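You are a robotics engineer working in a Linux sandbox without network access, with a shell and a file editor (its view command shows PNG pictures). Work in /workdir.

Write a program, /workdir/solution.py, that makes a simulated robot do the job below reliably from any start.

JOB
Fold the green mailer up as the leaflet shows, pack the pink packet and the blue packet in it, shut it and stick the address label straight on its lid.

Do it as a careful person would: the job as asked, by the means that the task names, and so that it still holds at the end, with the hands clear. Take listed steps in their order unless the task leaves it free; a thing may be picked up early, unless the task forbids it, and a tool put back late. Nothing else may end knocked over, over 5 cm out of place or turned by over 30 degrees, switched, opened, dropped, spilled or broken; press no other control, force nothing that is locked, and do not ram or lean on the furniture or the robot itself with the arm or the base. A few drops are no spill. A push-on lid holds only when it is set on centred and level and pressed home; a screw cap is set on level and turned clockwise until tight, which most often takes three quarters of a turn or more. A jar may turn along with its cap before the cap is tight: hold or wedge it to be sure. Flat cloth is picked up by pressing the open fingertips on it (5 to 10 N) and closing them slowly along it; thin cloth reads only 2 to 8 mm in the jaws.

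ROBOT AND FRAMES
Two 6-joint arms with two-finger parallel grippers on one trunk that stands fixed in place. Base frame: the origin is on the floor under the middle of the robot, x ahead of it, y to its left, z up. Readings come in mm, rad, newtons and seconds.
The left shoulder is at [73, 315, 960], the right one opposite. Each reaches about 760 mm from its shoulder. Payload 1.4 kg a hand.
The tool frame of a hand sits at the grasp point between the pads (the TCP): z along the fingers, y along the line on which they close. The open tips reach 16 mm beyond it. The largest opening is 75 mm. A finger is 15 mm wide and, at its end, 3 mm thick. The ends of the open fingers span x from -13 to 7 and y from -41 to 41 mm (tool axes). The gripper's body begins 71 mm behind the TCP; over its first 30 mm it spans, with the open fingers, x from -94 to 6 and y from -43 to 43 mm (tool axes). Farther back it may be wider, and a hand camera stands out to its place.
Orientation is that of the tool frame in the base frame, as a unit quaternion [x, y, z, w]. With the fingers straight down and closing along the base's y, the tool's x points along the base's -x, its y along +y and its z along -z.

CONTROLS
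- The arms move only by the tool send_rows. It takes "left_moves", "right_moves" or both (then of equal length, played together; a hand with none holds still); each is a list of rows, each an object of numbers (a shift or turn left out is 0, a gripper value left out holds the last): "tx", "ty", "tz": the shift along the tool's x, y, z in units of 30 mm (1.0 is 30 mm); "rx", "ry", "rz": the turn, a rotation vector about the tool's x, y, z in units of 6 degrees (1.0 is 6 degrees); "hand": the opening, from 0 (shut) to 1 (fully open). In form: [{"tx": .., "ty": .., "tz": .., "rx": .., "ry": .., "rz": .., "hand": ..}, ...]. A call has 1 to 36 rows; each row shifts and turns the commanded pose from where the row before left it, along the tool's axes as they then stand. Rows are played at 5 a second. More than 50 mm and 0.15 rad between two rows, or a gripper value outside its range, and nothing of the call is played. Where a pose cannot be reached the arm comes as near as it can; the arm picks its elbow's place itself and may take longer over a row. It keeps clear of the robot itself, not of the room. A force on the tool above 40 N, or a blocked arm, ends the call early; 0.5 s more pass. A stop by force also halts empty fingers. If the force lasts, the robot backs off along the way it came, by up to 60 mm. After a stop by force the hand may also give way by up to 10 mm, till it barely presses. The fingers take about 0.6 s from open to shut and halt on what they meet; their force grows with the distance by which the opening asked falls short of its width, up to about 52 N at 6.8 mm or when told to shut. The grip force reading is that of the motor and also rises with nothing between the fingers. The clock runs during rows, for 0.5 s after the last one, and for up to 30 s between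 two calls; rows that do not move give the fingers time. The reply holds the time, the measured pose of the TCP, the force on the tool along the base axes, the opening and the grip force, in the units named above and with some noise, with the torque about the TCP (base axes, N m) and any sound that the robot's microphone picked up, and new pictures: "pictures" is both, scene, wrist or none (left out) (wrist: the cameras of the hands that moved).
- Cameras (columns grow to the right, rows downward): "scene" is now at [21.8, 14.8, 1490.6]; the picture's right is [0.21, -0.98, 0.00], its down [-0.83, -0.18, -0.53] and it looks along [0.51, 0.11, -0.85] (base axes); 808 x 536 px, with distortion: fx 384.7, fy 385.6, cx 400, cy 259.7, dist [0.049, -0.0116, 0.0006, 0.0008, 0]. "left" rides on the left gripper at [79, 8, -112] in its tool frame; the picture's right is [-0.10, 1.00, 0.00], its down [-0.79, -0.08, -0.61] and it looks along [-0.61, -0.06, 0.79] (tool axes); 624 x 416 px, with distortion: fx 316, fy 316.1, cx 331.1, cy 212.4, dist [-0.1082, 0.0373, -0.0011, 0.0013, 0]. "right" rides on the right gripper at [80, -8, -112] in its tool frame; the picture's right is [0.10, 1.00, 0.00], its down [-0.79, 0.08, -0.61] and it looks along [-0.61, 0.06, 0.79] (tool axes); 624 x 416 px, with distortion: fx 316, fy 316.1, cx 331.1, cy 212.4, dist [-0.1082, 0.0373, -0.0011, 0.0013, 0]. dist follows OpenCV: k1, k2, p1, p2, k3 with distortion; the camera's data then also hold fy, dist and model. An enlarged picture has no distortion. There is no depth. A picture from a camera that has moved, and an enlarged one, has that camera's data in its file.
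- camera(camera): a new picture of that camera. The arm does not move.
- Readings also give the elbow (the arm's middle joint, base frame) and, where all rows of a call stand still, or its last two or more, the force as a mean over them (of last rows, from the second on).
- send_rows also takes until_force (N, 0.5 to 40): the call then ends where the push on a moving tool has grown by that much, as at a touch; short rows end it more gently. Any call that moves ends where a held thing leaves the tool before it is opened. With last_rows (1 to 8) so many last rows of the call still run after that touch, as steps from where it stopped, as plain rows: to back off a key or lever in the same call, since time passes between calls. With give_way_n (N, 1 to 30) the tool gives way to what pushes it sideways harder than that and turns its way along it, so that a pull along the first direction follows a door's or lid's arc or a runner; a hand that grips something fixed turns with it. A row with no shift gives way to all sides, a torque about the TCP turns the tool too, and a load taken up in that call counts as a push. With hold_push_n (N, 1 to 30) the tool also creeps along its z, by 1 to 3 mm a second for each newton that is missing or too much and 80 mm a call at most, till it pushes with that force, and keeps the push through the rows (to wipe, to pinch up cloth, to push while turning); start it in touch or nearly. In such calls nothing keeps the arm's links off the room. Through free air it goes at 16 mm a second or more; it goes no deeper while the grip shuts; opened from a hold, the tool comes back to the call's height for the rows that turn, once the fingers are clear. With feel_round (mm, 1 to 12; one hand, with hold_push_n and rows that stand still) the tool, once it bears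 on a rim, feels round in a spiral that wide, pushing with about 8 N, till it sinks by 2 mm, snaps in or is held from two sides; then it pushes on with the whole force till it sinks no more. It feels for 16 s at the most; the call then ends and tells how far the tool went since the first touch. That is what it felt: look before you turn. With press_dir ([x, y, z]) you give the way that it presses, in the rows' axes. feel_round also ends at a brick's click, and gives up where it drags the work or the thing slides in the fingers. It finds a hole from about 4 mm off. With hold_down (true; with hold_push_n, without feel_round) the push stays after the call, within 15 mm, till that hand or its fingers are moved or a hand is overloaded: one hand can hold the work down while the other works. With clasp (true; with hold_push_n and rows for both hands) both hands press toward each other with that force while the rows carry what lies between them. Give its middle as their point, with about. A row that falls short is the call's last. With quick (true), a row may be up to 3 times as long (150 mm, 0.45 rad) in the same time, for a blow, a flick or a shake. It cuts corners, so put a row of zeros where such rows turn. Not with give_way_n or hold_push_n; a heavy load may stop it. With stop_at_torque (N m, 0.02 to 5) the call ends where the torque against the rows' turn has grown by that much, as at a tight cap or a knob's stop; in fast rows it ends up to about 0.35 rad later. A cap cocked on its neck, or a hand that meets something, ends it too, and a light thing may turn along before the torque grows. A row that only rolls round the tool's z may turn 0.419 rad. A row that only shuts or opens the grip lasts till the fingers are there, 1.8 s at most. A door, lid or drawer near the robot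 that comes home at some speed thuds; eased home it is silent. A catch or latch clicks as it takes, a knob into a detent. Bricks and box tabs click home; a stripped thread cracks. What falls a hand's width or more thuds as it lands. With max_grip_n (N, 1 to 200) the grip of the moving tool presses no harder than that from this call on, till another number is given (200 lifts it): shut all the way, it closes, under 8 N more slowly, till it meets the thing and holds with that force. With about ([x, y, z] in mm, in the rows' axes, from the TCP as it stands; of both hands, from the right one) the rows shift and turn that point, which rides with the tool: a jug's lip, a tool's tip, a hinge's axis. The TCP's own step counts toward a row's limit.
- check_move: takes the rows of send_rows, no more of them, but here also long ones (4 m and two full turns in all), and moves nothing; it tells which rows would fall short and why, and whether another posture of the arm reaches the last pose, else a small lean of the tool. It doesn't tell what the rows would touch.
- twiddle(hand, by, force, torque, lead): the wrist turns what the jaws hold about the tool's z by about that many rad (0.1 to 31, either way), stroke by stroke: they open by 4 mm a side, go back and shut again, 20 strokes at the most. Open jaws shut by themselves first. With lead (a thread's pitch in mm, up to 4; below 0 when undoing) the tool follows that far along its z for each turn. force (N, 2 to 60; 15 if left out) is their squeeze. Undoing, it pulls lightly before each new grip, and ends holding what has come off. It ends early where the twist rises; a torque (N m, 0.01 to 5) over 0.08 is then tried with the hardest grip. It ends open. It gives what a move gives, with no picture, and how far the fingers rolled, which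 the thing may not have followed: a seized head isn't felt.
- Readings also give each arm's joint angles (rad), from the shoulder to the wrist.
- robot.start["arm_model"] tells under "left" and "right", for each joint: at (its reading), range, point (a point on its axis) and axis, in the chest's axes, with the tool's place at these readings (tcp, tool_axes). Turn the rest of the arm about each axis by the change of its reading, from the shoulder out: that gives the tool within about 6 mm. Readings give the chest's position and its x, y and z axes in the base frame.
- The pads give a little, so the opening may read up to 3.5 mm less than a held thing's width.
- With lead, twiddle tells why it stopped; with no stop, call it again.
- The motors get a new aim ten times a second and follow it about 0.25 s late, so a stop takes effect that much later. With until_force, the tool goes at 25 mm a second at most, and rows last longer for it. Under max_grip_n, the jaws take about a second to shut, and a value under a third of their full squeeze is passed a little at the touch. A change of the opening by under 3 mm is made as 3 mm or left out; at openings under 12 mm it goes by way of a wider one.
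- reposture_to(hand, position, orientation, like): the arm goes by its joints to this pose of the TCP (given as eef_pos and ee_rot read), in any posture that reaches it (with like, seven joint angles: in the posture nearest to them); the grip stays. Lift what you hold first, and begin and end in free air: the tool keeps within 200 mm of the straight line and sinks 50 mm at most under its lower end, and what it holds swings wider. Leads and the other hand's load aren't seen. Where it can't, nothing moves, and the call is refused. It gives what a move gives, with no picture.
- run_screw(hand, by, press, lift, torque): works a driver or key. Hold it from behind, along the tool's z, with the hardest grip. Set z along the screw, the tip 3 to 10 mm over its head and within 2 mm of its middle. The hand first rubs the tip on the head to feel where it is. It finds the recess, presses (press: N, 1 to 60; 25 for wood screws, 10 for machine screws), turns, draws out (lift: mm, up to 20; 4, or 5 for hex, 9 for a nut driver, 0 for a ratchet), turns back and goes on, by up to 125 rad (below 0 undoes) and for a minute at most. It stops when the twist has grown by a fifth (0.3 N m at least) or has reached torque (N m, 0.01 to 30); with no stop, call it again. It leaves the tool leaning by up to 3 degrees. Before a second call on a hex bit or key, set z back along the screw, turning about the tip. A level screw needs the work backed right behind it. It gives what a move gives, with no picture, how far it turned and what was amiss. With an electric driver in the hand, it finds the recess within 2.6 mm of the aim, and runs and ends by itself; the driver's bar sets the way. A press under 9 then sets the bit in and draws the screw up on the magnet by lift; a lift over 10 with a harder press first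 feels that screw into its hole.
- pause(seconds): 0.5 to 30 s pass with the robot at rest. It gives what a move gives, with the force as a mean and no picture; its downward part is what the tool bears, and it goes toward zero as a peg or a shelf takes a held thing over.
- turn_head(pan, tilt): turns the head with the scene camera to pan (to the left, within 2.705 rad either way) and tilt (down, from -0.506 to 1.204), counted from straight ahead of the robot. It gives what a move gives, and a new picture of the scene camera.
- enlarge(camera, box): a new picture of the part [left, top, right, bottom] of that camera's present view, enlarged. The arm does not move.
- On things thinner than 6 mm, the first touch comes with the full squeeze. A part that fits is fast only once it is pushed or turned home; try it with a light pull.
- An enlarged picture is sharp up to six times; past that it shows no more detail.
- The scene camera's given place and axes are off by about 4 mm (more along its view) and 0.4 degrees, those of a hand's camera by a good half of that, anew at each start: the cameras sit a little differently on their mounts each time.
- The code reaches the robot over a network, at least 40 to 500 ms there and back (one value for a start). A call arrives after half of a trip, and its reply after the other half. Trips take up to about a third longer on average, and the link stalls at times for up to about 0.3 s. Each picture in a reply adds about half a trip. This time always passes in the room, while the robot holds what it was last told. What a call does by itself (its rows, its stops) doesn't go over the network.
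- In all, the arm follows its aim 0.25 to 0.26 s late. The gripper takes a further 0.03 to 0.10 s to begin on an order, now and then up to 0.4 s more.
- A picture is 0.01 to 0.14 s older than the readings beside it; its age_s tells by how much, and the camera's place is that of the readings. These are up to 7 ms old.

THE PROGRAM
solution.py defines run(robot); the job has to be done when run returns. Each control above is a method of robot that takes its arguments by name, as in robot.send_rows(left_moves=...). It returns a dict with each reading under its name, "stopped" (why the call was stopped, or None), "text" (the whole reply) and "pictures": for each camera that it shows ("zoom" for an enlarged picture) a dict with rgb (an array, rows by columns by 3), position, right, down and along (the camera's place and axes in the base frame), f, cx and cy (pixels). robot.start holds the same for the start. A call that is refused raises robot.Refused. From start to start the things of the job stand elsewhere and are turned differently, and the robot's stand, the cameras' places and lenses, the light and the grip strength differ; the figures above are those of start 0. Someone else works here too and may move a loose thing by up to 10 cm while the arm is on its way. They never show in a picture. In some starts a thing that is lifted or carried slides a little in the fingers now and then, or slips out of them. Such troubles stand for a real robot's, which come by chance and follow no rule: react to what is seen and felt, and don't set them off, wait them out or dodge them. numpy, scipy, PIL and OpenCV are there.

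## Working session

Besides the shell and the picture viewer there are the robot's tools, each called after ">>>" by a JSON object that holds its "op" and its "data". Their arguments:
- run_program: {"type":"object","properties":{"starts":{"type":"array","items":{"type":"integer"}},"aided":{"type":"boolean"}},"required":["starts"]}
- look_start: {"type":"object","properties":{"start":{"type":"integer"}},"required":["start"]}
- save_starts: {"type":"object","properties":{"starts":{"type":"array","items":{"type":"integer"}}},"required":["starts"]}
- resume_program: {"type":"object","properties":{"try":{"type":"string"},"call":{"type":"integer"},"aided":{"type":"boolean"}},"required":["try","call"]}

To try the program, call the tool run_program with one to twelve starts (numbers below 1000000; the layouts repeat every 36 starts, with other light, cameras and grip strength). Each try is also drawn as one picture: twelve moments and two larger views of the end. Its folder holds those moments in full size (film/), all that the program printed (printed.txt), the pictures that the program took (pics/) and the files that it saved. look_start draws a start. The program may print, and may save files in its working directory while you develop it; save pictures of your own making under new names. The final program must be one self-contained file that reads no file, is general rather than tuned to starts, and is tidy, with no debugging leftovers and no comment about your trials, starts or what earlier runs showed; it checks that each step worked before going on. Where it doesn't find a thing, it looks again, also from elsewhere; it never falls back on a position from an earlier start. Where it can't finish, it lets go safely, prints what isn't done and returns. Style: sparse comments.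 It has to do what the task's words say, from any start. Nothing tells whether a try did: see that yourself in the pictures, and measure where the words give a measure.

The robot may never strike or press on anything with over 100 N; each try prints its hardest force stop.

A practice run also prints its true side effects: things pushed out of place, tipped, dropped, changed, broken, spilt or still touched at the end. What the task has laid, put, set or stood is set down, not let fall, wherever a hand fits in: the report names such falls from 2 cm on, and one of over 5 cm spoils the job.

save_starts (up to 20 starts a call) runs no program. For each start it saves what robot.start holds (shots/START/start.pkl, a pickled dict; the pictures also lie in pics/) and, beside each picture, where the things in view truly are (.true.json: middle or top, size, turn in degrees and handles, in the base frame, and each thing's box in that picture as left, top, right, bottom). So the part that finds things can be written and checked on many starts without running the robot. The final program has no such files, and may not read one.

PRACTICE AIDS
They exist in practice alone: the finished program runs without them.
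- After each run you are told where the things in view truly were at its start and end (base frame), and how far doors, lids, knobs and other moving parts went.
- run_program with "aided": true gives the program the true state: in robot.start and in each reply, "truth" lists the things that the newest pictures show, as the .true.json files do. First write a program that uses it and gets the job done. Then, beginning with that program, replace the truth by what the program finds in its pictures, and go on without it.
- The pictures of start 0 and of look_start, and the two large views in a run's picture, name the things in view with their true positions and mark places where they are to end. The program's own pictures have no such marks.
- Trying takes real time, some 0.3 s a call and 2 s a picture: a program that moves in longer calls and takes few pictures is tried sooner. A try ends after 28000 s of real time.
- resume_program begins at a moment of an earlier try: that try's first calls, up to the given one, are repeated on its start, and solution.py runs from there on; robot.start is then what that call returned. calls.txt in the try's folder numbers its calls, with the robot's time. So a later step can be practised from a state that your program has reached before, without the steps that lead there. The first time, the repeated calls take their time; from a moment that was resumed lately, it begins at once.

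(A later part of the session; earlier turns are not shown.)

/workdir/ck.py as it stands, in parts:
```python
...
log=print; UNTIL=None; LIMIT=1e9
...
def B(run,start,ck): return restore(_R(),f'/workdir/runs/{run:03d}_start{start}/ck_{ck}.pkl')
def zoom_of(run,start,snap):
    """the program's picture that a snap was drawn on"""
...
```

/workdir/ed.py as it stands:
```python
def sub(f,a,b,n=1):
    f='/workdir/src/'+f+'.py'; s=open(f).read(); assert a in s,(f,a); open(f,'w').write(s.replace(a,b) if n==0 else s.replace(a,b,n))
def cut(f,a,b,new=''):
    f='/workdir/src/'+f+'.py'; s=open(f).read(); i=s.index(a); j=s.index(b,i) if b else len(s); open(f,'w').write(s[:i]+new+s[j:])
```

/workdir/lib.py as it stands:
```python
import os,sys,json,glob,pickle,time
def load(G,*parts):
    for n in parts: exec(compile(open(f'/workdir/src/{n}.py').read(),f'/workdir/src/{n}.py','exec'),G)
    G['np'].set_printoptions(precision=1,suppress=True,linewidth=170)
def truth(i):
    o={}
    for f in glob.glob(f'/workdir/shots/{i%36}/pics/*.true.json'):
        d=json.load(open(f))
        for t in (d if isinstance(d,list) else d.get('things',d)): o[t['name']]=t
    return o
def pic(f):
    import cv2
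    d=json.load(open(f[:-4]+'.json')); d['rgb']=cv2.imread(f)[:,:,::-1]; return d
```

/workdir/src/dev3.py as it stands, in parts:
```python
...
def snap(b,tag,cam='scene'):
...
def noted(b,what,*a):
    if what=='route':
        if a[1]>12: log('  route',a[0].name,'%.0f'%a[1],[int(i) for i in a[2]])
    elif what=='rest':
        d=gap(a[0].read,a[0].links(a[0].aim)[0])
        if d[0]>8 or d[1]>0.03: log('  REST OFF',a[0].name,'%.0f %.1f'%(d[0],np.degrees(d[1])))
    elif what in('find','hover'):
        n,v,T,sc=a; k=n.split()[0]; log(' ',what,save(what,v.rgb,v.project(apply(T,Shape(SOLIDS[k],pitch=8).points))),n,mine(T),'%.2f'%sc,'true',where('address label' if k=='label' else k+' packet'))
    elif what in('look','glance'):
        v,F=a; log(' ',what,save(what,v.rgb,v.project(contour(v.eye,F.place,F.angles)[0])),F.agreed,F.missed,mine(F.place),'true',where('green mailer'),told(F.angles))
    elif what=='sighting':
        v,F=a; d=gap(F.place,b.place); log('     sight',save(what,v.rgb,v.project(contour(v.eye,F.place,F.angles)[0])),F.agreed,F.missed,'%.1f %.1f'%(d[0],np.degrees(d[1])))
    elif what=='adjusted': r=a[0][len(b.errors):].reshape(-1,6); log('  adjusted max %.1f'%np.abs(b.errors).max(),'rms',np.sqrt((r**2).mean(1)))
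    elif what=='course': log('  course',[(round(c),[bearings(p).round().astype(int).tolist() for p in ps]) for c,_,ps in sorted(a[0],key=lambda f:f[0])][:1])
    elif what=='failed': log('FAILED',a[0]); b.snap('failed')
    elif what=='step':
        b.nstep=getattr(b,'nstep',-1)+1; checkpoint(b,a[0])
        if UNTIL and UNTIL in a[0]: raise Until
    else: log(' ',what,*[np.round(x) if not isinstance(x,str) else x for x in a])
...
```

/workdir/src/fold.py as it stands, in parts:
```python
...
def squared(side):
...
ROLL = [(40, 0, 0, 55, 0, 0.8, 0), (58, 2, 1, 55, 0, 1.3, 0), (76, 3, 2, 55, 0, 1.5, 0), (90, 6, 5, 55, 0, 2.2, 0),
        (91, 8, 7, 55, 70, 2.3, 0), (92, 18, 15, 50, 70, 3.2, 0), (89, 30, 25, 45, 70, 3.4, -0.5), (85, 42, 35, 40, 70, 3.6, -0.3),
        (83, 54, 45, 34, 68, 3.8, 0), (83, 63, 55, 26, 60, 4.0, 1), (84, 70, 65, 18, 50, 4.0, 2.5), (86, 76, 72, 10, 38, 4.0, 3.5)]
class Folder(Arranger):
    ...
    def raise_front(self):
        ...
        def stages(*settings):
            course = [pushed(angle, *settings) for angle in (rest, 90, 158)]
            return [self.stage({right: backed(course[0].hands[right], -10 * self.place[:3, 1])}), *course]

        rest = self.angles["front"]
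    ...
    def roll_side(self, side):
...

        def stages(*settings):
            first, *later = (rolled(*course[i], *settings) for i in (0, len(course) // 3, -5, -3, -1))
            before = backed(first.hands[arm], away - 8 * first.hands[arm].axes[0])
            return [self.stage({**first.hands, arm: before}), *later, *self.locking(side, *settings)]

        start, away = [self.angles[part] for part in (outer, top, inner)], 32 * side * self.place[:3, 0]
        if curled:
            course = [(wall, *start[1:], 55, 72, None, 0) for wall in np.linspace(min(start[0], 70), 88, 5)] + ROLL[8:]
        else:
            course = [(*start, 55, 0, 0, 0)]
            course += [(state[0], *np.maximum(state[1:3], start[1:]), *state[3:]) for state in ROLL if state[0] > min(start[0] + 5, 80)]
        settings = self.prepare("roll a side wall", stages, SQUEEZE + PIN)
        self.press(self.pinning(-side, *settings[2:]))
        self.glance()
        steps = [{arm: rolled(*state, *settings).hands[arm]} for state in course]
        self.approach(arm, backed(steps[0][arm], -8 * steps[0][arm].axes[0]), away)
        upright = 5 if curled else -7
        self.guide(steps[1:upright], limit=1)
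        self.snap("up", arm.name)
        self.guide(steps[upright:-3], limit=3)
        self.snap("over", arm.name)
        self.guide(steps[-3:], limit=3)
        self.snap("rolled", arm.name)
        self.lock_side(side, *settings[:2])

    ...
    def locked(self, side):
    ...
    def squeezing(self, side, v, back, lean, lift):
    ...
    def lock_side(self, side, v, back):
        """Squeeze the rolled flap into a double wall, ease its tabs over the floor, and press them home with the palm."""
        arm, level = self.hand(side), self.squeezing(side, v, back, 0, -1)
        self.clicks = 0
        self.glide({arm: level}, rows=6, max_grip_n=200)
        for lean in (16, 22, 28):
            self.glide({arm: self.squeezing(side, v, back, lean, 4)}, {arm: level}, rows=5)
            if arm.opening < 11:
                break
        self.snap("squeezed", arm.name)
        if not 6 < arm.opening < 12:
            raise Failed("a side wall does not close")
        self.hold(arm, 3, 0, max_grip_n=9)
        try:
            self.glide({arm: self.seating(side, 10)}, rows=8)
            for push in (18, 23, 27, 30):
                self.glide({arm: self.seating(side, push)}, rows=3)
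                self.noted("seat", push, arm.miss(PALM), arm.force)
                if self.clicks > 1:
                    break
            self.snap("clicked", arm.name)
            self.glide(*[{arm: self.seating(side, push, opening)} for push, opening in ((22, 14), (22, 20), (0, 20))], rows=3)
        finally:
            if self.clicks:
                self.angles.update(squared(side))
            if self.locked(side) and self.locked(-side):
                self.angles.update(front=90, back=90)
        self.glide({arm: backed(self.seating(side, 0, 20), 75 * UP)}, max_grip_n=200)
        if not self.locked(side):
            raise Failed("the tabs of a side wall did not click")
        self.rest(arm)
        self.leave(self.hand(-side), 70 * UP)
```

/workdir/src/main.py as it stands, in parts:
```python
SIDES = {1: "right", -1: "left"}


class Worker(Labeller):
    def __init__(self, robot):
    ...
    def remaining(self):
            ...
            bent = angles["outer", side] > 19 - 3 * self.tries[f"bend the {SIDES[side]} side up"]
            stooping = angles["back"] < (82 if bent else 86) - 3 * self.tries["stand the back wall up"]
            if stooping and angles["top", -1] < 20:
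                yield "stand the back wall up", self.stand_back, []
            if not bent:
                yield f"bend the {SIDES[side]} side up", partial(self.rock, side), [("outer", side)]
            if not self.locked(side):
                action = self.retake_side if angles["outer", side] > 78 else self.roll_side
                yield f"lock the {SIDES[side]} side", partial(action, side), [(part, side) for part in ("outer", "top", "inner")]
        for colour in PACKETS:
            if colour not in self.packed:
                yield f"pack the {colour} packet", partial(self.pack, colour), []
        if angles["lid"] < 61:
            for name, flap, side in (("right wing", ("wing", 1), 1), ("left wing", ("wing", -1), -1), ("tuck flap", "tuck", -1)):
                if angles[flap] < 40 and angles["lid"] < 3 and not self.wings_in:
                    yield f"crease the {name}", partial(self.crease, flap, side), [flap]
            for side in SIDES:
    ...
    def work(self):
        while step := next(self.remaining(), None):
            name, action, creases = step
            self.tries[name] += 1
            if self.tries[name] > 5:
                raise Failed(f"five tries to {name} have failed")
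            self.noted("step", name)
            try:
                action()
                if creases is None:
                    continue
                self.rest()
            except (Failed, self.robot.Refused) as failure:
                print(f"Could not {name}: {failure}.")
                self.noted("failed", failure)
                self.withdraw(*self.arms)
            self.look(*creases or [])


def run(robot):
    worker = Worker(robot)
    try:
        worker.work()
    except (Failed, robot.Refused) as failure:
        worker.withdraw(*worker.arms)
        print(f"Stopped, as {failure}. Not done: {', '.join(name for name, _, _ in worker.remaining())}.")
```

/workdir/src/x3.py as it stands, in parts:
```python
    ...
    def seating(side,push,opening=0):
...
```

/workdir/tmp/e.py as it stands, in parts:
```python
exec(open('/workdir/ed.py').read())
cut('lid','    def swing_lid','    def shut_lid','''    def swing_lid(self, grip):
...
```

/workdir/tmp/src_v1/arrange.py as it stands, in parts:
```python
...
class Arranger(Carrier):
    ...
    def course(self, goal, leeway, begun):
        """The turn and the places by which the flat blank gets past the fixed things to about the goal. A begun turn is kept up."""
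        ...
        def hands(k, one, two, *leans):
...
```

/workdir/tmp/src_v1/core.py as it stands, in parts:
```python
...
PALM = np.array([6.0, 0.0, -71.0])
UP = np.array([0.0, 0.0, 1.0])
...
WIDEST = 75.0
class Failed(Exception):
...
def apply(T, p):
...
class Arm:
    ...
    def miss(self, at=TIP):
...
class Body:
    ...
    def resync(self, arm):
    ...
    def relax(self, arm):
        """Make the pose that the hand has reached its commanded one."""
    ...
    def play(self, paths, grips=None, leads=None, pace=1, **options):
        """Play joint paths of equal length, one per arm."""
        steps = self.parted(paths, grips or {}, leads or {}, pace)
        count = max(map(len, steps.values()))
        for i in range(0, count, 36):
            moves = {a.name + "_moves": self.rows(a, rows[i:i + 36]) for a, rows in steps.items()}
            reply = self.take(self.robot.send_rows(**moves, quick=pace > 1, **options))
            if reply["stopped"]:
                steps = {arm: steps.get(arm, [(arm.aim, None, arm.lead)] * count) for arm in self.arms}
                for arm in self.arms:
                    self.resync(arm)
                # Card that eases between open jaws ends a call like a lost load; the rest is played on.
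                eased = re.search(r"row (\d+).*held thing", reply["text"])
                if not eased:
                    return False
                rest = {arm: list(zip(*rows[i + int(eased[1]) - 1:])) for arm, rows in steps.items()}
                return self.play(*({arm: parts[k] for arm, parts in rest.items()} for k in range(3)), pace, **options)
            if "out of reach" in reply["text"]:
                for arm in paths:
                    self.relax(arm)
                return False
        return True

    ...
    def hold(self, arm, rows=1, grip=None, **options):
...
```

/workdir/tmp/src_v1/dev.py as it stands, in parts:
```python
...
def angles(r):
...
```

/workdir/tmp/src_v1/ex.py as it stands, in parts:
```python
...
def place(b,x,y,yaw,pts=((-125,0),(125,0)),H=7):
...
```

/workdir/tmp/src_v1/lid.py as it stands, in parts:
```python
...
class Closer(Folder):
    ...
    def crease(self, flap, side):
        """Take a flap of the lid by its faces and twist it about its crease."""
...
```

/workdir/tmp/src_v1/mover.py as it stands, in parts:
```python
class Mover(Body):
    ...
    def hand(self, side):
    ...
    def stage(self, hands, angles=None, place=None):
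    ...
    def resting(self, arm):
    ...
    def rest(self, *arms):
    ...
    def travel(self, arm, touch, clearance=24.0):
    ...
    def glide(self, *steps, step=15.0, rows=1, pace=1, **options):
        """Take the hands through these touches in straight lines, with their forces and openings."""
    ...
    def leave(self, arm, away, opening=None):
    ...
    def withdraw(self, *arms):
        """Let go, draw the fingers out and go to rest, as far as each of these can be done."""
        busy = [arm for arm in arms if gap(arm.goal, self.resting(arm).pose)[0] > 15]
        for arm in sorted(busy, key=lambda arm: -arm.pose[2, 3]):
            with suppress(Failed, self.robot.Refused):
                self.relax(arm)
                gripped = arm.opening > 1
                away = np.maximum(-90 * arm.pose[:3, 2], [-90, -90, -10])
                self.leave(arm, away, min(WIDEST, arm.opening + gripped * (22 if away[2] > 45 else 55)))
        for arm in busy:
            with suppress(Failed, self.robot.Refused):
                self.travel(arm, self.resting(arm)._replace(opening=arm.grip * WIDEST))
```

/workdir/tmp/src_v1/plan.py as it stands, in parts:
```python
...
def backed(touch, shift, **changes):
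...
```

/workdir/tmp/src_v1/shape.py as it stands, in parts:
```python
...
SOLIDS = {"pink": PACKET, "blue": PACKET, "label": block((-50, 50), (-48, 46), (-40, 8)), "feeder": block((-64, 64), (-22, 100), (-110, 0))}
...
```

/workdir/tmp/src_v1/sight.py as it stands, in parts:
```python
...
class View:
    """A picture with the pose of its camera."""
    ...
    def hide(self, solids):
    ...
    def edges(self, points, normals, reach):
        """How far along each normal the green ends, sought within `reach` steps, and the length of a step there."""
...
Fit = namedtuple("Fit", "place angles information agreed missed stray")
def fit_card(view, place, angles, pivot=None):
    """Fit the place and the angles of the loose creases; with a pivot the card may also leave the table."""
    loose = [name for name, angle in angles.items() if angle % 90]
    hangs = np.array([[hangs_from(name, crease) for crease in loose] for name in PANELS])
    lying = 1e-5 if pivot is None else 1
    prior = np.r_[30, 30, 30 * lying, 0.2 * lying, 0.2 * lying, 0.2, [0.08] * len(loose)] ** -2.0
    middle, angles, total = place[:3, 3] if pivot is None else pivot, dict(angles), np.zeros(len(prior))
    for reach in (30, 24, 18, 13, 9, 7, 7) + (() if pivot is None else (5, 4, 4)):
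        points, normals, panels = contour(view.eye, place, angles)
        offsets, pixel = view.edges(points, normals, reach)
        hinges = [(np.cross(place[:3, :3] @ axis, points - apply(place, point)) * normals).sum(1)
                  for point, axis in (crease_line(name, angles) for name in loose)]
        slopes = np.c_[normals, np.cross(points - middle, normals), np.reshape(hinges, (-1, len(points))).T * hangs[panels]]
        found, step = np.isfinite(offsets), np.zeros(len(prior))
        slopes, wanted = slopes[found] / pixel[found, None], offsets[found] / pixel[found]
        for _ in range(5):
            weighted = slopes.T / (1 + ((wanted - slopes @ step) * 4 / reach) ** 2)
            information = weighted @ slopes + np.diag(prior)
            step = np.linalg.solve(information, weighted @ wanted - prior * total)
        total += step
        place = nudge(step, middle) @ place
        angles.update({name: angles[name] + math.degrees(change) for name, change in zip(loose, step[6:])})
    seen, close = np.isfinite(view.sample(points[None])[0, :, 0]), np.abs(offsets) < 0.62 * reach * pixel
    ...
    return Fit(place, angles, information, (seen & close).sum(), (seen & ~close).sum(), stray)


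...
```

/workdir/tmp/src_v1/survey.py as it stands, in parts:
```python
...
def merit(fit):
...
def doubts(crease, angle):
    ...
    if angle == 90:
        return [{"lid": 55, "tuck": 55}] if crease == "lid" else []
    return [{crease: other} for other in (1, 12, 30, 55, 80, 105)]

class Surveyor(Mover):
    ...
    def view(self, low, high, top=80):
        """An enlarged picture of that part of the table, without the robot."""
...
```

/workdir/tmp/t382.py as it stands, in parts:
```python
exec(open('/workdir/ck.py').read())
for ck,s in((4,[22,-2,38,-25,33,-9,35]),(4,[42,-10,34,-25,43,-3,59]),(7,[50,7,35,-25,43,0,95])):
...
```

View /workdir/tmp/a.png

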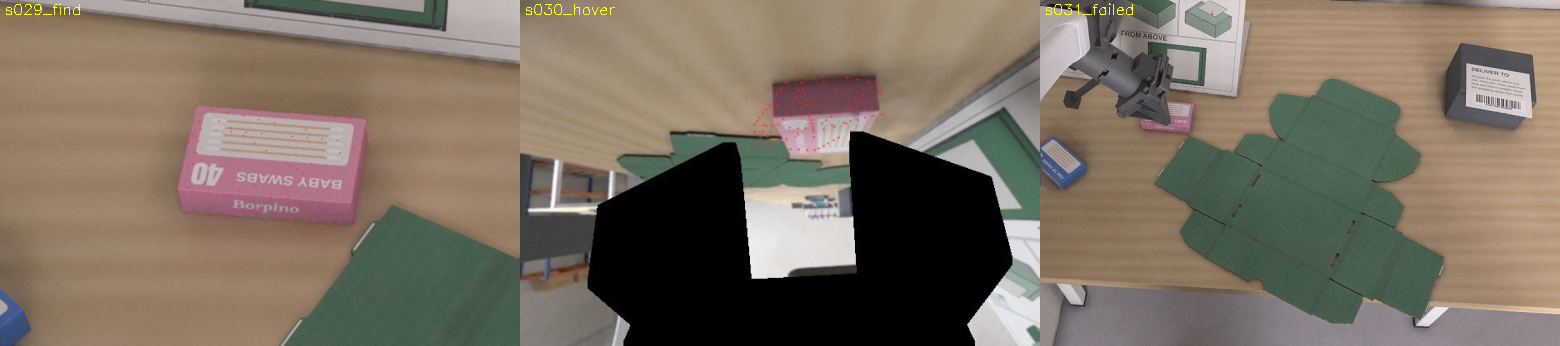

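```bash
cd /workdir && python3 - <<'E'
exec(open('/workdir/ed.py').read())
sub('sight','''        offsets, pixel = view.edges(points, normals, reach)
''','''        if not len(points):
            return Fit(place, angles, np.diag(prior), 0, 0, math.inf)
        offsets, pixel = view.edges(points, normals, reach)
''')
sub('core','''                for arm in paths:
                    self.relax(arm)
''','''                for arm in paths:
                    self.resync(arm)
                    self.relax(arm)
''')
sub('mover','''                self.travel(arm, self.resting(arm)._replace(opening=arm.grip * WIDEST))
''','''                self.travel(arm, self.resting(arm)._replace(opening=arm.grip * WIDEST))
                self.relax(arm)
''')
sub('fold','''            return [self.stage({right: backed(course[0].hands[right], -10 * self.place[:3, 1])}), *course]
''','''            before = [backed(course[0].hands[right], height * UP - 10 * self.place[:3, 1]) for height in (55, 0)]
            return [self.stage({**course[0].hands, right: touch}) for touch in before] + course
''')
cut('fold','''        arm, level = self.hand(side), self.squeezing(side, v, back, 0, -1)''',None,'''        arm, level = self.hand(side), self.squeezing(side, v, back, 0, -1)
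        self.glide({arm: level}, rows=6, max_grip_n=200)
        self.noted("shut", 10 * arm.opening, self.hand(-side).force)
        for lean in (8, 12, 16, 22, 28):
            if arm.opening < 11:
                break
            self.glide({arm: self.squeezing(side, v, back, lean, 4)}, rows=4)
            self.noted("lean", lean, 10 * arm.opening, self.hand(-side).force, arm.force)
            self.glide({arm: level}, rows=4)
            self.noted("level", 10 * arm.opening, self.hand(-side).force)
        self.snap("squeezed", arm.name)
        if not 6 < arm.opening < 12:
            raise Failed("a side wall does not close")
        self.hold(arm, 3, 0, max_grip_n=9)
        self.glide({arm: self.seating(side, 10)}, rows=8)
        for push in (24, 27, 30):
            self.glide({arm: self.seating(side, push)}, rows=5)
            self.noted("seat", push, arm.miss(PALM), arm.force)
            if self.clicks:
                break
        self.snap("clicked", arm.name)
        self.glide({arm: self.seating(side, 24, 14)}, {arm: self.seating(side, 24, 20)}, {arm: self.seating(side, 0, 20)}, rows=3)
        self.glide({arm: backed(self.seating(side, 0, 20), 75 * UP)}, max_grip_n=200)
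        if not self.clicks:
            raise Failed("the tabs of a side wall did not click")
        self.angles.update(squared(side))
        if self.locked(-side):
            self.angles.update(front=90, back=90)
        self.rest(arm)
        self.leave(self.hand(-side), 70 * UP)
''')
sub('fold','''        upright = 5 if curled else -7
''','''        upright, self.clicks = 5 if curled else -7, 0
''')
sub('fold','''for wall in np.linspace(min(start[0], 70), 88, 5)] + ROLL[8:]
''','''for wall in np.linspace(min(start[0], 70), 88, 5)]
            course += [(87, 55, 35, 36, 55, 3, 0), *ROLL[8:]]
''')
E
cat > tmp/tcurl.py <<'E'
exec(open('/workdir/ck.py').read())
import re
H=[(12,1,1),(30,1,1),(52,4,4),(51,57,22),(51,15,75),(89,78,102)]
for s in sys.argv[1:]:
    L=open(f'runs/102_start{s}/log.txt').read().split('\n')
    for i,l in enumerate(L):
        if l.startswith('== ') and 'lock the' in l and 'failed' in L[i-2]:
            ck=int(l.split()[1]); side=1 if 'right' in l else -1; b=B(102,s,ck); prev=B(102,s,ck-1)
            v=View(zoom_of(102,s,int(L[i-1].split()[1][1:])),b.sight); v.hide([apply(T, SOLIDS[name]) for name, T in b.loose.items()])
            K=[(p,side) for p in('outer','top','inner')]; o=[]
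            for h in [[prev.angles[k] for k in K]]+H:
                F=fit_card(v,b.place,{**prev.angles,**dict(zip(K,h))}); o.append('%s %d/%d'%([round(F.angles[k]) for k in K],merit(F),F.stray))
            c='RL'[side<0]; print(s,ck,re.findall(c+r'[oti]=\S+',L[i-1]),' | '.join(o[:1]+o[3:]).replace(', ',','))
E
(python3 tmp/tcurl.py 382 383 384 392 > tmp/o1.txt &  python3 tmp/tcurl.py 386 387 388 389 391 > tmp/o2.txt; wait; cat tmp/o1.txt tmp/o2.txt)
```

```text
382 17 ['Li=34(114)', 'Lo=51(92)', 'Lt=49(0)'] [51,0,0] -81/70 | [51,37,46] 130/67 | [50,57,27] 144/67 | [53,11,71] 119/67 | [92,87,103] -2/106
382 18 ['Li=36(103)', 'Lo=51(57)', 'Lt=49(-23)'] [92,0,121] 49/88 | [51,37,48] 174/50 | [49,57,29] 191/51 | [53,12,73] 161/50 | [92,87,104] 43/89
382 19 ['Li=61(106)', 'Lo=51', 'Lt=24(-23)'] [54,-23,106] 140/59 | [49,31,56] 146/58 | [46,58,32] 163/59 | [51,8,78] 141/59 | [92,87,103] 18/100
382 20 ['Li=72(106)', 'Lo=51', 'Lt=8(-27)'] [52,-27,106] 168/56 | [48,28,55] 166/56 | [43,60,27] 167/56 | [50,4,77] 169/56 | [93,88,101] 7/97
383 13 ['Ri=20(30)'] [51,0,0] -36/73 | [54,5,4] -32/73 | [51,64,13] 166/73 | [57,7,64] 172/72 | [94,83,102] 14/100
384 15 ['Li=21(30)', 'Lo=50', 'Lt=57(51)'] [50,0,0] 6/52 | [48,56,26] 201/47 | [48,54,27] 230/47 | [51,11,69] 203/47 | [96,78,102] -35/92
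384 16 ['Li=74(41)', 'Lo=50(46)', 'Lt=22(52)'] [46,52,41] 180/49 | [44,51,42] 179/49 | [45,56,37] 179/49 | [50,12,84] 165/49 | [103,78,102] -195/95
384 17 ['Li=74(38)', 'Lo=51(46)', 'Lt=16(52)'] [44,60,32] 187/42 | [47,35,54] 183/42 | [46,55,35] 205/42 | [50,9,81] 190/42 | [102,78,102] -116/89
384 18 ['Li=74(35)', 'Lo=51(45)', 'Lt=15(54)'] [44,61,30] 181/44 | [48,34,54] 179/44 | [46,53,38] 179/44 | [50,9,81] 185/44 | [104,78,102] -95/89
392 12 [] [96,0,0] 167/48 | [88,6,1] 99/48 | [51,57,22] -49/49 | [89,19,75] 223/48 | [89,88,102] 197/48
392 13 [] [89,123,74] 233/51 | [52,4,4] -1/51 | [89,65,21] 215/51 | [89,20,76] 239/51 | [89,89,102] 217/51
392 14 [] [89,97,101] 239/51 | [52,4,4] 6/51 | [51,57,22] -41/51 | [89,20,76] 242/51 | [89,89,102] 222/51
392 15 [] [89,102,96] 236/52 | [52,4,4] 7/52 | [88,37,19] 234/52 | [89,20,75] 238/52 | [89,89,102] 220/52
386 14 ['Li=27(19)', 'Lo=51', 'Lt=58(67)'] [51,0,0] 36/42 | [50,50,36] 246/38 | [49,59,28] 244/38 | [53,14,73] 219/38 | [95,80,105] 33/83
386 15 ['Li=77(33)', 'Lo=51(44)', 'Lt=9(59)'] [44,60,33] 266/39 | [48,30,59] 244/39 | [43,67,28] 245/39 | [50,7,81] 242/39 | [94,80,105] 62/89
386 16 ['Li=77(37)', 'Lo=51(43)', 'Lt=9(60)'] [45,56,36] 280/34 | [48,31,59] 272/34 | [44,58,35] 278/34 | [50,7,81] 272/34 | [94,80,105] 86/84
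386 17 ['Li=77(37)', 'Lo=51(42)', 'Lt=9(60)'] [43,66,29] 270/36 | [48,30,59] 269/36 | [42,68,27] 271/36 | [50,7,81] 270/36 | [94,81,106] 81/86
387 12 [] [53,0,0] 126/33 | [54,25,25] 144/32 | [52,60,17] 350/31 | [56,10,64] 328/30 | [93,83,102] 199/62
387 13 [] [92,115,78] 234/56 | [54,24,25] 161/26 | [52,60,17] 369/24 | [56,11,64] 350/24 | [93,84,102] 214/56
388 14 ['Li=20(24)'] [52,0,0] 107/26 | [52,4,4] 106/26 | [50,58,20] 330/24 | [54,9,67] 306/24 | [92,88,105] 170/58
389 12 ['Ri=21(79)'] [53,0,0] 83/48 | [51,58,20] 281/45 | [51,58,20] 303/45 | [55,11,65] 285/44 | [92,85,105] 147/82
389 13 ['Ri=21(80)'] [92,114,77] 153/77 | [50,59,19] 295/39 | [51,58,20] 317/39 | [55,11,65] 296/39 | [93,86,105] 150/77
391 12 [] [52,0,0] 58/47 | [50,55,26] 246/42 | [50,54,26] 264/42 | [53,12,69] 237/42 | [99,78,102] -15/85
```

```bash
cd /workdir && python3 - <<'E'
exec(open('/workdir/ed.py').read())
sub('survey','''    return [{crease: other} for other in''','''    if crease[0] == "top":
        parts = [(part, crease[1]) for part in ("outer", "top", "inner")]
        return [dict(zip(parts, state)) for state in ((12, 1, 1), (30, 1, 1), (52, 4, 4), (51, 57, 22), (89, 78, 102))]
    return [{crease: other} for other in''')
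sub('main','''partial(action, side), [(part, side) for part in ("outer", "top", "inner")]''','''partial(action, side), [("top", side)]''')
sub('main','''-1: "left"}
''','''-1: "left"}
# A computation that breaks down on a poor picture fails its step like any other mishap.
MISHAPS = Failed, ValueError, IndexError, cv2.error
''')
sub('main','except (Failed, self.robot.Refused) as','except (*MISHAPS, self.robot.Refused) as')
sub('main','except (Failed, robot.Refused) as','except (*MISHAPS, robot.Refused) as')
sub('dev3',"log('FAILED',a[0]);","log('FAILED',a[0],'' if isinstance(a[0],Failed) else 'CRASH '+traceback.format_exc()[-900:]);")
E
grep -h "^FAILED" runs/09[1-6]_*/log.txt runs/100_*/log.txt | cut -c1-70 | sort | uniq -c | sort -rn; cat src/lid.py | sed -n 95,211p
```

```text
     11 FAILED the label was moved
      8 FAILED there is no room to fold an ear
      6 FAILED there is no room to carry the pink packet
      6 FAILED the pink packet was moved
      6 FAILED a hand was stopped
      5 FAILED the right arm was stopped on its way
      4 FAILED the right hand did not get hold of the card
      4 FAILED the pink packet is not in the fingers
      4 FAILED the card does not follow the hand
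      4 FAILED the blue packet was moved
      3 FAILED the left hand did not get hold of the card
      3 FAILED the left arm was stopped on its way
      3 FAILED the blank does not slide into place
      2 FAILED the mailer was moved
      2 FAILED the mailer is not to be seen
      1 FAILED there is no room to roll a side wall
      1 FAILED there is no room to let the lid go
      1 FAILED there is no room to flatten a wing
      1 FAILED the label does not come off the feeder
      1 FAILED the blue packet is not in the fingers
      1 FAILED a side wall does not close
      1 FAILED a hand is blocked
      1 FAILED a finger strays on the card
            return {arm: backed(self.clamping(side, lid, *grip).hands[arm], away * outward, opening=64, force=-force * outward)}

        def stages(holder, *grip):
            pushes = [self.clamping(side, lid, *grip)._replace(hands={**pushing(away, 0, *grip), **holder}) for away in (68, 0)]
            return [*pushes, self.clamping(side, lid if side > 0 else SWING, *grip)]

        grip = self.present("flatten a wing", -side, stages, [(44, 38, 48), (190, 176, 200), (0, -30, 30)])
        self.travel(arm, pushing(68, 0, *grip)[arm])
        self.glide(*[pushing(*state, *grip) for state in ((54, 0), (27, 3.5), (0, 2.5))], step=7)
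        self.snap("pushed")
        self.glide(self.clamping(side, lid, *grip, 30).hands, rows=3)
        self.snap("half")
        if not 20 < arm.opening < 36:
            raise Failed("a wing did not fold")
        self.angles["wing", side] = 95
        if side > 0:
            self.glide(self.clamping(side, lid, *grip).hands, rows=3)
            self.hold(arm, 3)
        else:
            self.leave(other, 65 * UP, 24)
            self.rest(other)
            self.snap("alone")
            self.swing_lid(grip)
        self.wings_in.add(side)
        self.glide(*[stage.hands for stage in self.unclamping(side, self.angles["lid"], grip)], rows=8)
        if side > 0:
            self.leave(other, 65 * UP, 24)

    def swing_lid(self, grip):
        """While the left hand squeezes its wing, it bends the lid forward and slides the box to where it can let go."""
        def returning(*spot):
            places = [between(self.place, self.spot(*spot), share) for share in (0, 0.1, 0.4, 0.75, 1)]
            back = [self.clamping(-1, angle, *grip, place=place) for angle, place in zip(np.linspace(SWING, 14, 5), places)]
            eased = [self.clamping(-1, 14, *grip, opening, places[-1]) for opening in (18, 36)]
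            return [*back, *eased, *self.unclamping(-1, 14, grip, places[-1])]

        spot = self.plan("let the lid go", returning, [*SPOT[:2], (28, 0, 45)])
        forward = [self.clamping(-1, angle, *grip) for angle in np.linspace(self.angles["lid"], SWING, 9)]
        dwell = forward[-1:] * (8 - round(gap(self.place, self.spot(*spot))[0] / 60))
        touches = [stage.hands[self.left] for stage in forward + dwell + returning(*spot)[:-2]]
        touches[1:-2] = [touch._replace(force=-2.5 * UP) for touch in touches[1:-2]]
        self.glide(*[{self.left: touch} for touch in touches], pace=2.2)
        self.place, self.angles["lid"] = self.spot(*spot), 14
        self.snap("swung")

    def shut_lid(self):
        """With the left hand as a stop behind the box, one right finger bends the tuck in and the other lowers the lid."""
        left, right = self.arms
        lid, rest = self.angles["lid"], np.clip(self.angles["tuck"], 52, 72)
        if lid < 5:
            self.wings_in.clear()
            raise Failed("a wing has caught on a side wall")

        def stopping(u, *lean):
            return Touch(self.place @ posed(leaning(*lean, -1), [u, 63, 44]), on=("back", "lid"))

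        def tucking(angle, tuck, depth, u, lean, back):
            moments = {"lid": 0.6 * crease_moment("lid", angle, lid) + np.interp(angle, [43, 62], [0, 240]),
                       "tuck": 0.85 * crease_moment("tuck", tuck, rest)}
            R = turn([-1, 0, 0], back) @ leaning(lean, 0, 90)
            touch = self.nudging({"lid": angle, "tuck": tuck}, "tuck", u, depth, R, 50, 1, 2, moments)._replace(on=("lid", "tuck"))
            return touch._replace(axes=touch.axes[[1, 0, 2]], free=1) if tuck > 105 else touch

        def shutting(angle, push, u, lean, _):
            back, opening = np.interp(angle, [76, 80], [-9, -3]), np.interp(angle, [76, 80], [50, 72])
            touch = self.nudging({"lid": angle}, "lid", u, 45, turn([-1, 0, 0], back) @ leaning(lean, 0, 90), opening, -1, 2)
            return touch._replace(force=-push * UP, on=("lid", "tuck"))

        def stages(*settings):
            hand, stop = settings[:3], stopping(settings[0], *settings[3:])
            first = self.stage({right: backed(tucking(*course[0], *hand), 30 * UP), left: backed(stop, 25 * self.place[:3, 1] + 15 * UP)})
            later = [self.stage({right: tucking(*state, *hand), left: stop}, {"lid": state[0], "tuck": state[1]}) for state in course[3::4]]
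            return [first, *later, self.stage({right: shutting(90, 12, *hand), left: stop}, {"lid": 90, "tuck": 90})]

        course = [(*state, 11) for state in [*np.linspace((lid, rest), (40, rest + 14), 4), (42, 82), (44, 92), (45, 102)]]
        course += [(46, 112, 14), (52, 112, 16), (58, 112, 18), (63, 112, 18), (66, 112, 18)]
        ranges = [(18, 14, 30), (20, 0, 45), (-26, -40, -15), (55, 20, 75), (25, 10, 50), (80, -90, 130)]
        settings = self.prepare("shut the lid", stages, ranges)
        hand, stop, behind = settings[:3], stopping(settings[0], *settings[3:]), self.place[:3, 1]
        self.approach(left, stop, 25 * behind + 15 * UP, self.glance)
        self.glance()
        self.approach(right, backed(tucking(*course[0], *hand), 8 * UP), 30 * UP)
        steps = [{right: tucking(*state, *hand)} for state in course]
        self.guide(steps[:5], limit=1)
        self.glide({left: stop._replace(force=-4 * behind), **steps[5]}, rows=4)
        self.snap("tuck", "right")
        self.glide(steps[6], rows=3)
        self.guide(steps[7:], limit=4, give=2)
        self.snap("tuck", "right")
        self.angles["lid"], self.angles["tuck"] = 70, 102
        self.glide(*[{left: backed(stop, 6 * behind), right: shutting(angle, 5, *hand)} for angle in (76, 80)], rows=5)
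        self.snap("free", "right")
        self.guide([{right: shutting(angle, 4, *hand)} for angle in (84, 89)], limit=6)
        self.angles["lid"], self.angles["tuck"] = 85, 93
        self.push_home(right, shutting(90, 0, *hand))
        self.leave(left, 25 * behind + 15 * UP)

    def push_home(self, arm, touch):
        for push in (12, 17, 22):
            self.glide({arm: touch._replace(force=-push * UP)}, rows=4)
            self.take(self.robot.pause(seconds=8))
            self.snap("pressed", arm.name)
            self.noted("home", arm.miss(touch.at), arm.force)
            if arm.miss(touch.at)[2] > -4:
                self.angles.update(dict.fromkeys(["lid", "tuck", ("wing", 1), ("wing", -1)], 90))
                break
        self.leave(arm, 70 * UP)

    def press_lid(self):
        def pressing(side, *lean):
            return {self.hand(side): Touch(self.place @ posed(leaning(*lean, side), [0, -30, 68]), force=-8 * UP, on=("lid", "tuck"))}

        settings = self.plan("press the lid", lambda *s: [self.stage(pressing(*s))], PIN[1:], ways=[(1,), (-1,)])
        (arm, touch), = pressing(*settings).items()
        self.travel(arm, backed(touch, 70 * UP))
        self.glide({arm: touch}, step=5)
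        self.push_home(arm, touch)
```

```bash
cd /workdir && cat src/label.py; sed -n 1,94p src/lid.py
```

```text
LABEL_SPOT = np.array([18.0, 1.5, 64.0])
LAYING = [(24, 23, 50), *PIN[1:]]


def label_grip(label, dip, camera, slant, droop=0.0):
    """Fingers on the label's near corner, bending it up by `dip`; the rest of it slopes by `droop`."""
    near = tipped([0, 46, 0], [-1, 0, 0], droop) @ tipped([0, -15, 0], [-1, 0, 0], dip - droop)
    return Touch(label @ near @ shifted(gripping(-33 * camera, -32, 90 - camera * slant, camera), -CARD / 2 * UP))


class Labeller(Closer):
    label_hold = None
    label_laid = label_rubbed = False

    def rubbing(self, u, v, *lean):
        return Touch(self.place @ posed(leaning(*lean, -1), LABEL_SPOT + [u, v, 2]), force=-7 * UP, near=25)

    def laying(self, camera, slant, dip, *pin):
        laid = label_grip(self.place @ frame(None, LABEL_SPOT), dip, camera, slant)._replace(on=("lid", "tuck", "front"))
        return [self.stage({self.right: backed(laid, d, opening=12), self.left: self.rubbing(0, 5, *pin)})
                for d in (NONE, -35 * self.place[:3, 1] + 15 * UP)] + [self.stage({self.right: backed(laid, 90 * UP)})]

    def take_label(self):
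        """Pinch the label's free corner, roll it off its backing and lift it."""
        right, label = self.right, self.find("label")

        def peeling(roll, lift, camera, slant, dip):
            move = label @ shifted(tipped([-camera * 17, 0, 0], [0, camera, 0], roll), [camera * lift / 5.4, 0, lift]) @ inverse(label)
            return {right: carried(label_grip(label, dip, camera, slant), move)}

        def stages(camera, slant, dip, *lay):
            around = label_grip(label, dip, camera, slant)._replace(opening=18 + dip)
            hands = {right: around}, {right: backed(around, -25 * label[:3, 1])}, peeling(16, 55, camera, slant, dip)
            return [*map(self.stage, hands), *self.laying(camera, slant, *lay)]

        def still_there():
            points = apply(label, Chart((-44, -40), (45, 85), 4, 0).points)
            if wooden(self.view_round(points.reshape(-1, 3)).sample(points), self.wood).mean() > 0.025:
                raise Failed("the label was moved")

        self.furnish("label")
        camera, slant, dip, *_ = self.prepare("stick the label on", stages, [(30, -30, 55), (8, 6, 50), *LAYING], ways=[(-1,), (1,)])
        self.furnish()
        taken = label_grip(label, dip, camera, slant)
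        self.approach(right, backed(taken, NONE, opening=14 + dip), -25 * label[:3, 1], still_there)
        self.snap("around", "right")
        for roll, pull in ((16, 3), (22, 6), (30, 9)):
            rolled, lifted = (peeling(roll, lift, camera, slant, dip) for lift in (0, 16))
            self.glide({right: taken}, rolled, {right: lifted[right]._replace(force=pull * UP)}, lifted, rows=5, max_grip_n=200)
            self.settle(right, tries=2)
            self.snap("peeled", "right")
            self.noted("peel", right.miss(), right.force)
            if right.miss()[2] < 8:
                break
        else:
            self.glide({right: taken})
            self.leave(right, -40 * label[:3, 1], 14 + dip)
            raise Failed("the label does not come off the feeder")
        self.label_hold = camera, slant
        with suppress(Failed):
            self.glide(peeling(roll, 55, camera, slant, dip), step=6)
            self.glide({right: label_grip(shifted(label, 90 * UP), dip, camera, slant, dip)})

    def lay_label(self):
        """Set the label's far edge on the lid, lower the rest, and hold it down while the fingers come away."""
        left, right = self.arms
        dip, *pin = self.plan("lay the label", partial(self.laying, *self.label_hold), LAYING)

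        def over(height, droop=dip):
            return {right: label_grip(self.place @ frame(None, LABEL_SPOT + height * UP), dip, *self.label_hold, droop)}

        self.travel(right, over(60)[right], 60)
        if self.label_at(self.loose["label"]) is not None:
            self.label_hold = None
            raise Failed("the label stayed on the feeder")
        self.glance()
        self.glide(over(20))
        self.settle(right)
        self.snap("over")
        self.glide(*[over(0, droop) for droop in np.linspace(dip, 1, 7)], step=3)
        self.settle(right)
        self.snap("laid")
        self.press({left: self.rubbing(0, 5, *pin)})
        self.label_laid = True
        del self.loose["label"]
        self.leave(right, -35 * self.place[:3, 1] + 15 * UP, 12)
        self.snap("freed")
        self.rest(right)
        self.leave(left, 30 * UP)

    def label_at(self, guess):
        view, clues = self.view_round(guess[None, :3, 3], 100), label_clues(self.wood)[:1]
        pose, score = match(view, clues, guess, np.arange(-20, 20, 0.5), 24, 1.5)
        self.noted("find", "label at", view, pose, score)
        return pose if score > 0.5 else None

    def rub_label(self):
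        spot = self.place @ frame(None, LABEL_SPOT)
        label = self.label_at(spot)
        if label is None:
            self.label_hold = self.label_laid = None
            raise Failed("the label is not on the lid")
        off = inverse(spot) @ label
        dabs = apply(off, [(u, v, 0) for u in (-33, 0, 33) for v in (-31, 0, 31)])[:, :2]
        lean = self.prepare("rub the label down", lambda *s: [self.stage({self.left: self.rubbing(*at, *s)}) for at in dabs[::2]], PIN[1:])
        touches = [self.rubbing(*dab, *lean) for dab in dabs]
        self.travel(self.left, backed(touches[0], 30 * UP))
        strokes = [(backed(dab, 10 * UP), backed(dab, NONE), dab, dab, backed(dab, 10 * UP)) for dab in touches]
        self.glide(*[{self.left: touch} for stroke in strokes for touch in stroke], rows=2)
        self.label_rubbed = True
        self.noted("label", off[:3, 3], heading(off))
        if abs(heading(off)) > 5:
            print(f"The label is {abs(heading(off)):.0f} degrees askew.")
SWING = 52


class Closer(Folder):
    """Packs and shuts the box."""

    def __init__(self, robot):
        super().__init__(robot)
        self.packed, self.wings_in = {}, set()

    def pack(self, colour):
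        def course(lean, v, u):
            slot = self.place @ frame(turn([0, -side, 0], lean) @ turn(UP, 90), [side * u, v, CARD + 8 + 25 * sin(lean)])
            over = shifted(slot, 76 * slot[:3, 2])
            beside = self.place @ frame(turn(UP, 90), [math.copysign(205, apply(inverse(self.place), start[:3, 3])[0]), 0, 35])
            return [beside, shifted(blend(beside, over, 0.35), 40 * UP)] * (not inside) + [over, blend(over, slot, 0.7), slot]

        self.rest()
        self.look()
        start = self.find(colour)
        inside = self.in_box(start)
        side, u = (-1, 57 - max(self.packed.values())) if self.packed else (1, 35)
        if not (self.packed and self.in_box(start, 68)):
            self.carry(colour, course, [(8, 0, 16), (4, 0, 9), (u, u - 1, u + 1)], self.plan if inside else self.prepare)
            self.look()
        if not self.in_box(self.loose[colour]):
            raise Failed(f"the {colour} packet is not in the mailer")
        self.packed[colour] = np.clip(apply(inverse(self.place), self.loose[colour][:3, 3])[0], 27, 38)
        del self.loose[colour]
        self.furnish()

    def present(self, what, side, make, ranges):
        """Plan a step along with the place of the box, and bring the box there with the hand that is to hold it."""
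        def holder(*grip):
            return {self.hand(side): self.front_grip(self.place, {}, *grip, side)._replace(force=-6 * UP)}

        def stages(*settings):
            first, self.place = self.stage(holder(*settings[3:5])), self.spot(*settings[:3])
            later, self.place = make(holder(*settings[3:5]), *settings[5:]), first.place
            return [first, *later, self.stage({}, place=between(first.place, later[0].place, 0.5))]

        ranges = [*SPOT[:2], (15 * side, -45, 45), (10, -20, 40), (30, 0, 45), *ranges]
        settings = self.plan(what, stages, ranges, [(0, y, *(liked for liked, _, _ in ranges[2:])) for y in (-170 * side, 100 * side)])
        self.slide(self.spot(*settings[:3]), side, *settings[3:5])
        self.glide(holder(*settings[3:5]), rows=3)
        self.glance()
        return settings[5:]

    def crease(self, flap, side):
        """Take a flap of the lid by its faces and twist it about its crease."""
        arm = self.hand(side)

        def twisted(angle, u, v, slant, ahead):
            angles = {**self.angles, flap: angle}
            pose = panel_pose(flap, angles) @ gripping(side * u, v, 90 + side * (90 + slant), -side)
            return Touch(self.place @ tipped(pose[:3, 3], crease_line(flap, angles)[1], max(0, ahead - angle)) @ pose, on=(flap,))

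        def stages(holder, *grip):
            states = [(start, 60, 45), (start, 60, 0), (102, 0, 0), (56, 24, 0), (56, 24, 45)]
            touches = [twisted(angle, *grip) for angle, _, _ in states]
            return [self.stage({arm: backed(t, -away * t.pose[:3, 2], opening=opening), **holder}, {flap: angle})
                    for t, (angle, opening, away) in zip(touches, states)]

        start = self.angles[flap]
        spot = [(30, 0, 48), (268, 260, 276), (60, 5, 90)] if flap == "tuck" else [(103, 97, 108), (190, 170, 200), (30, -10, 70)]
        grip = self.present("crease a flap of the lid", -side, stages, spot + [(0, 0, 35)])
        flat = twisted(start, *grip)
        self.grasp(arm, flat, -45 * flat.pose[:3, 2], 60)
        self.glide(*[{arm: twisted(angle, *grip)} for angle in np.linspace(start, 102, 11)])
        self.snap("twisted")
        self.robot.pause(seconds=3)
        self.glide(*[{arm: twisted(angle, *grip)} for angle in (87, 71, 56)])
        self.angles[flap] = 55
        self.leave(arm, -45 * arm.goal[:3, 2], 24)
        self.rest(arm)
        self.leave(self.hand(-side), 65 * UP, 24)

    def clamping(self, side, lid, u, v, slant, opening=0.0, place=None):
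        """The hand on the lid and a wing that is folded onto it, one finger lying against the lid."""
        angles, place = {**self.angles, "lid": lid, ("wing", side): 172}, self.place if place is None else place
        grip = shifted(gripping(side * u, v, 90 + side * (90 + slant), -side), max(2, opening / 2 - 4) * UP)
        touch = Touch(place @ panel_pose("lid", angles) @ grip, opening, on=("lid", ("wing", side)))
        return self.stage({self.hand(side): touch}, angles, place)

    def unclamping(self, side, lid, grip, place=None):
        stage = self.clamping(side, lid, *grip, 70, place)
        return [stage._replace(hands={arm: backed(t, k * side * stage.place[:3, 0]) for arm, t in stage.hands.items()}) for k in (0, 55)]

    def flatten_wing(self, side):
        """Fold a creased wing onto the lid, so briefly that it will stay just past the square, as a stop for the tuck."""
        arm, other, lid = self.hand(side), self.hand(-side), self.angles["lid"]

        def pushing(away, force, *grip):
            outward = side * self.place[:3, 0]
```

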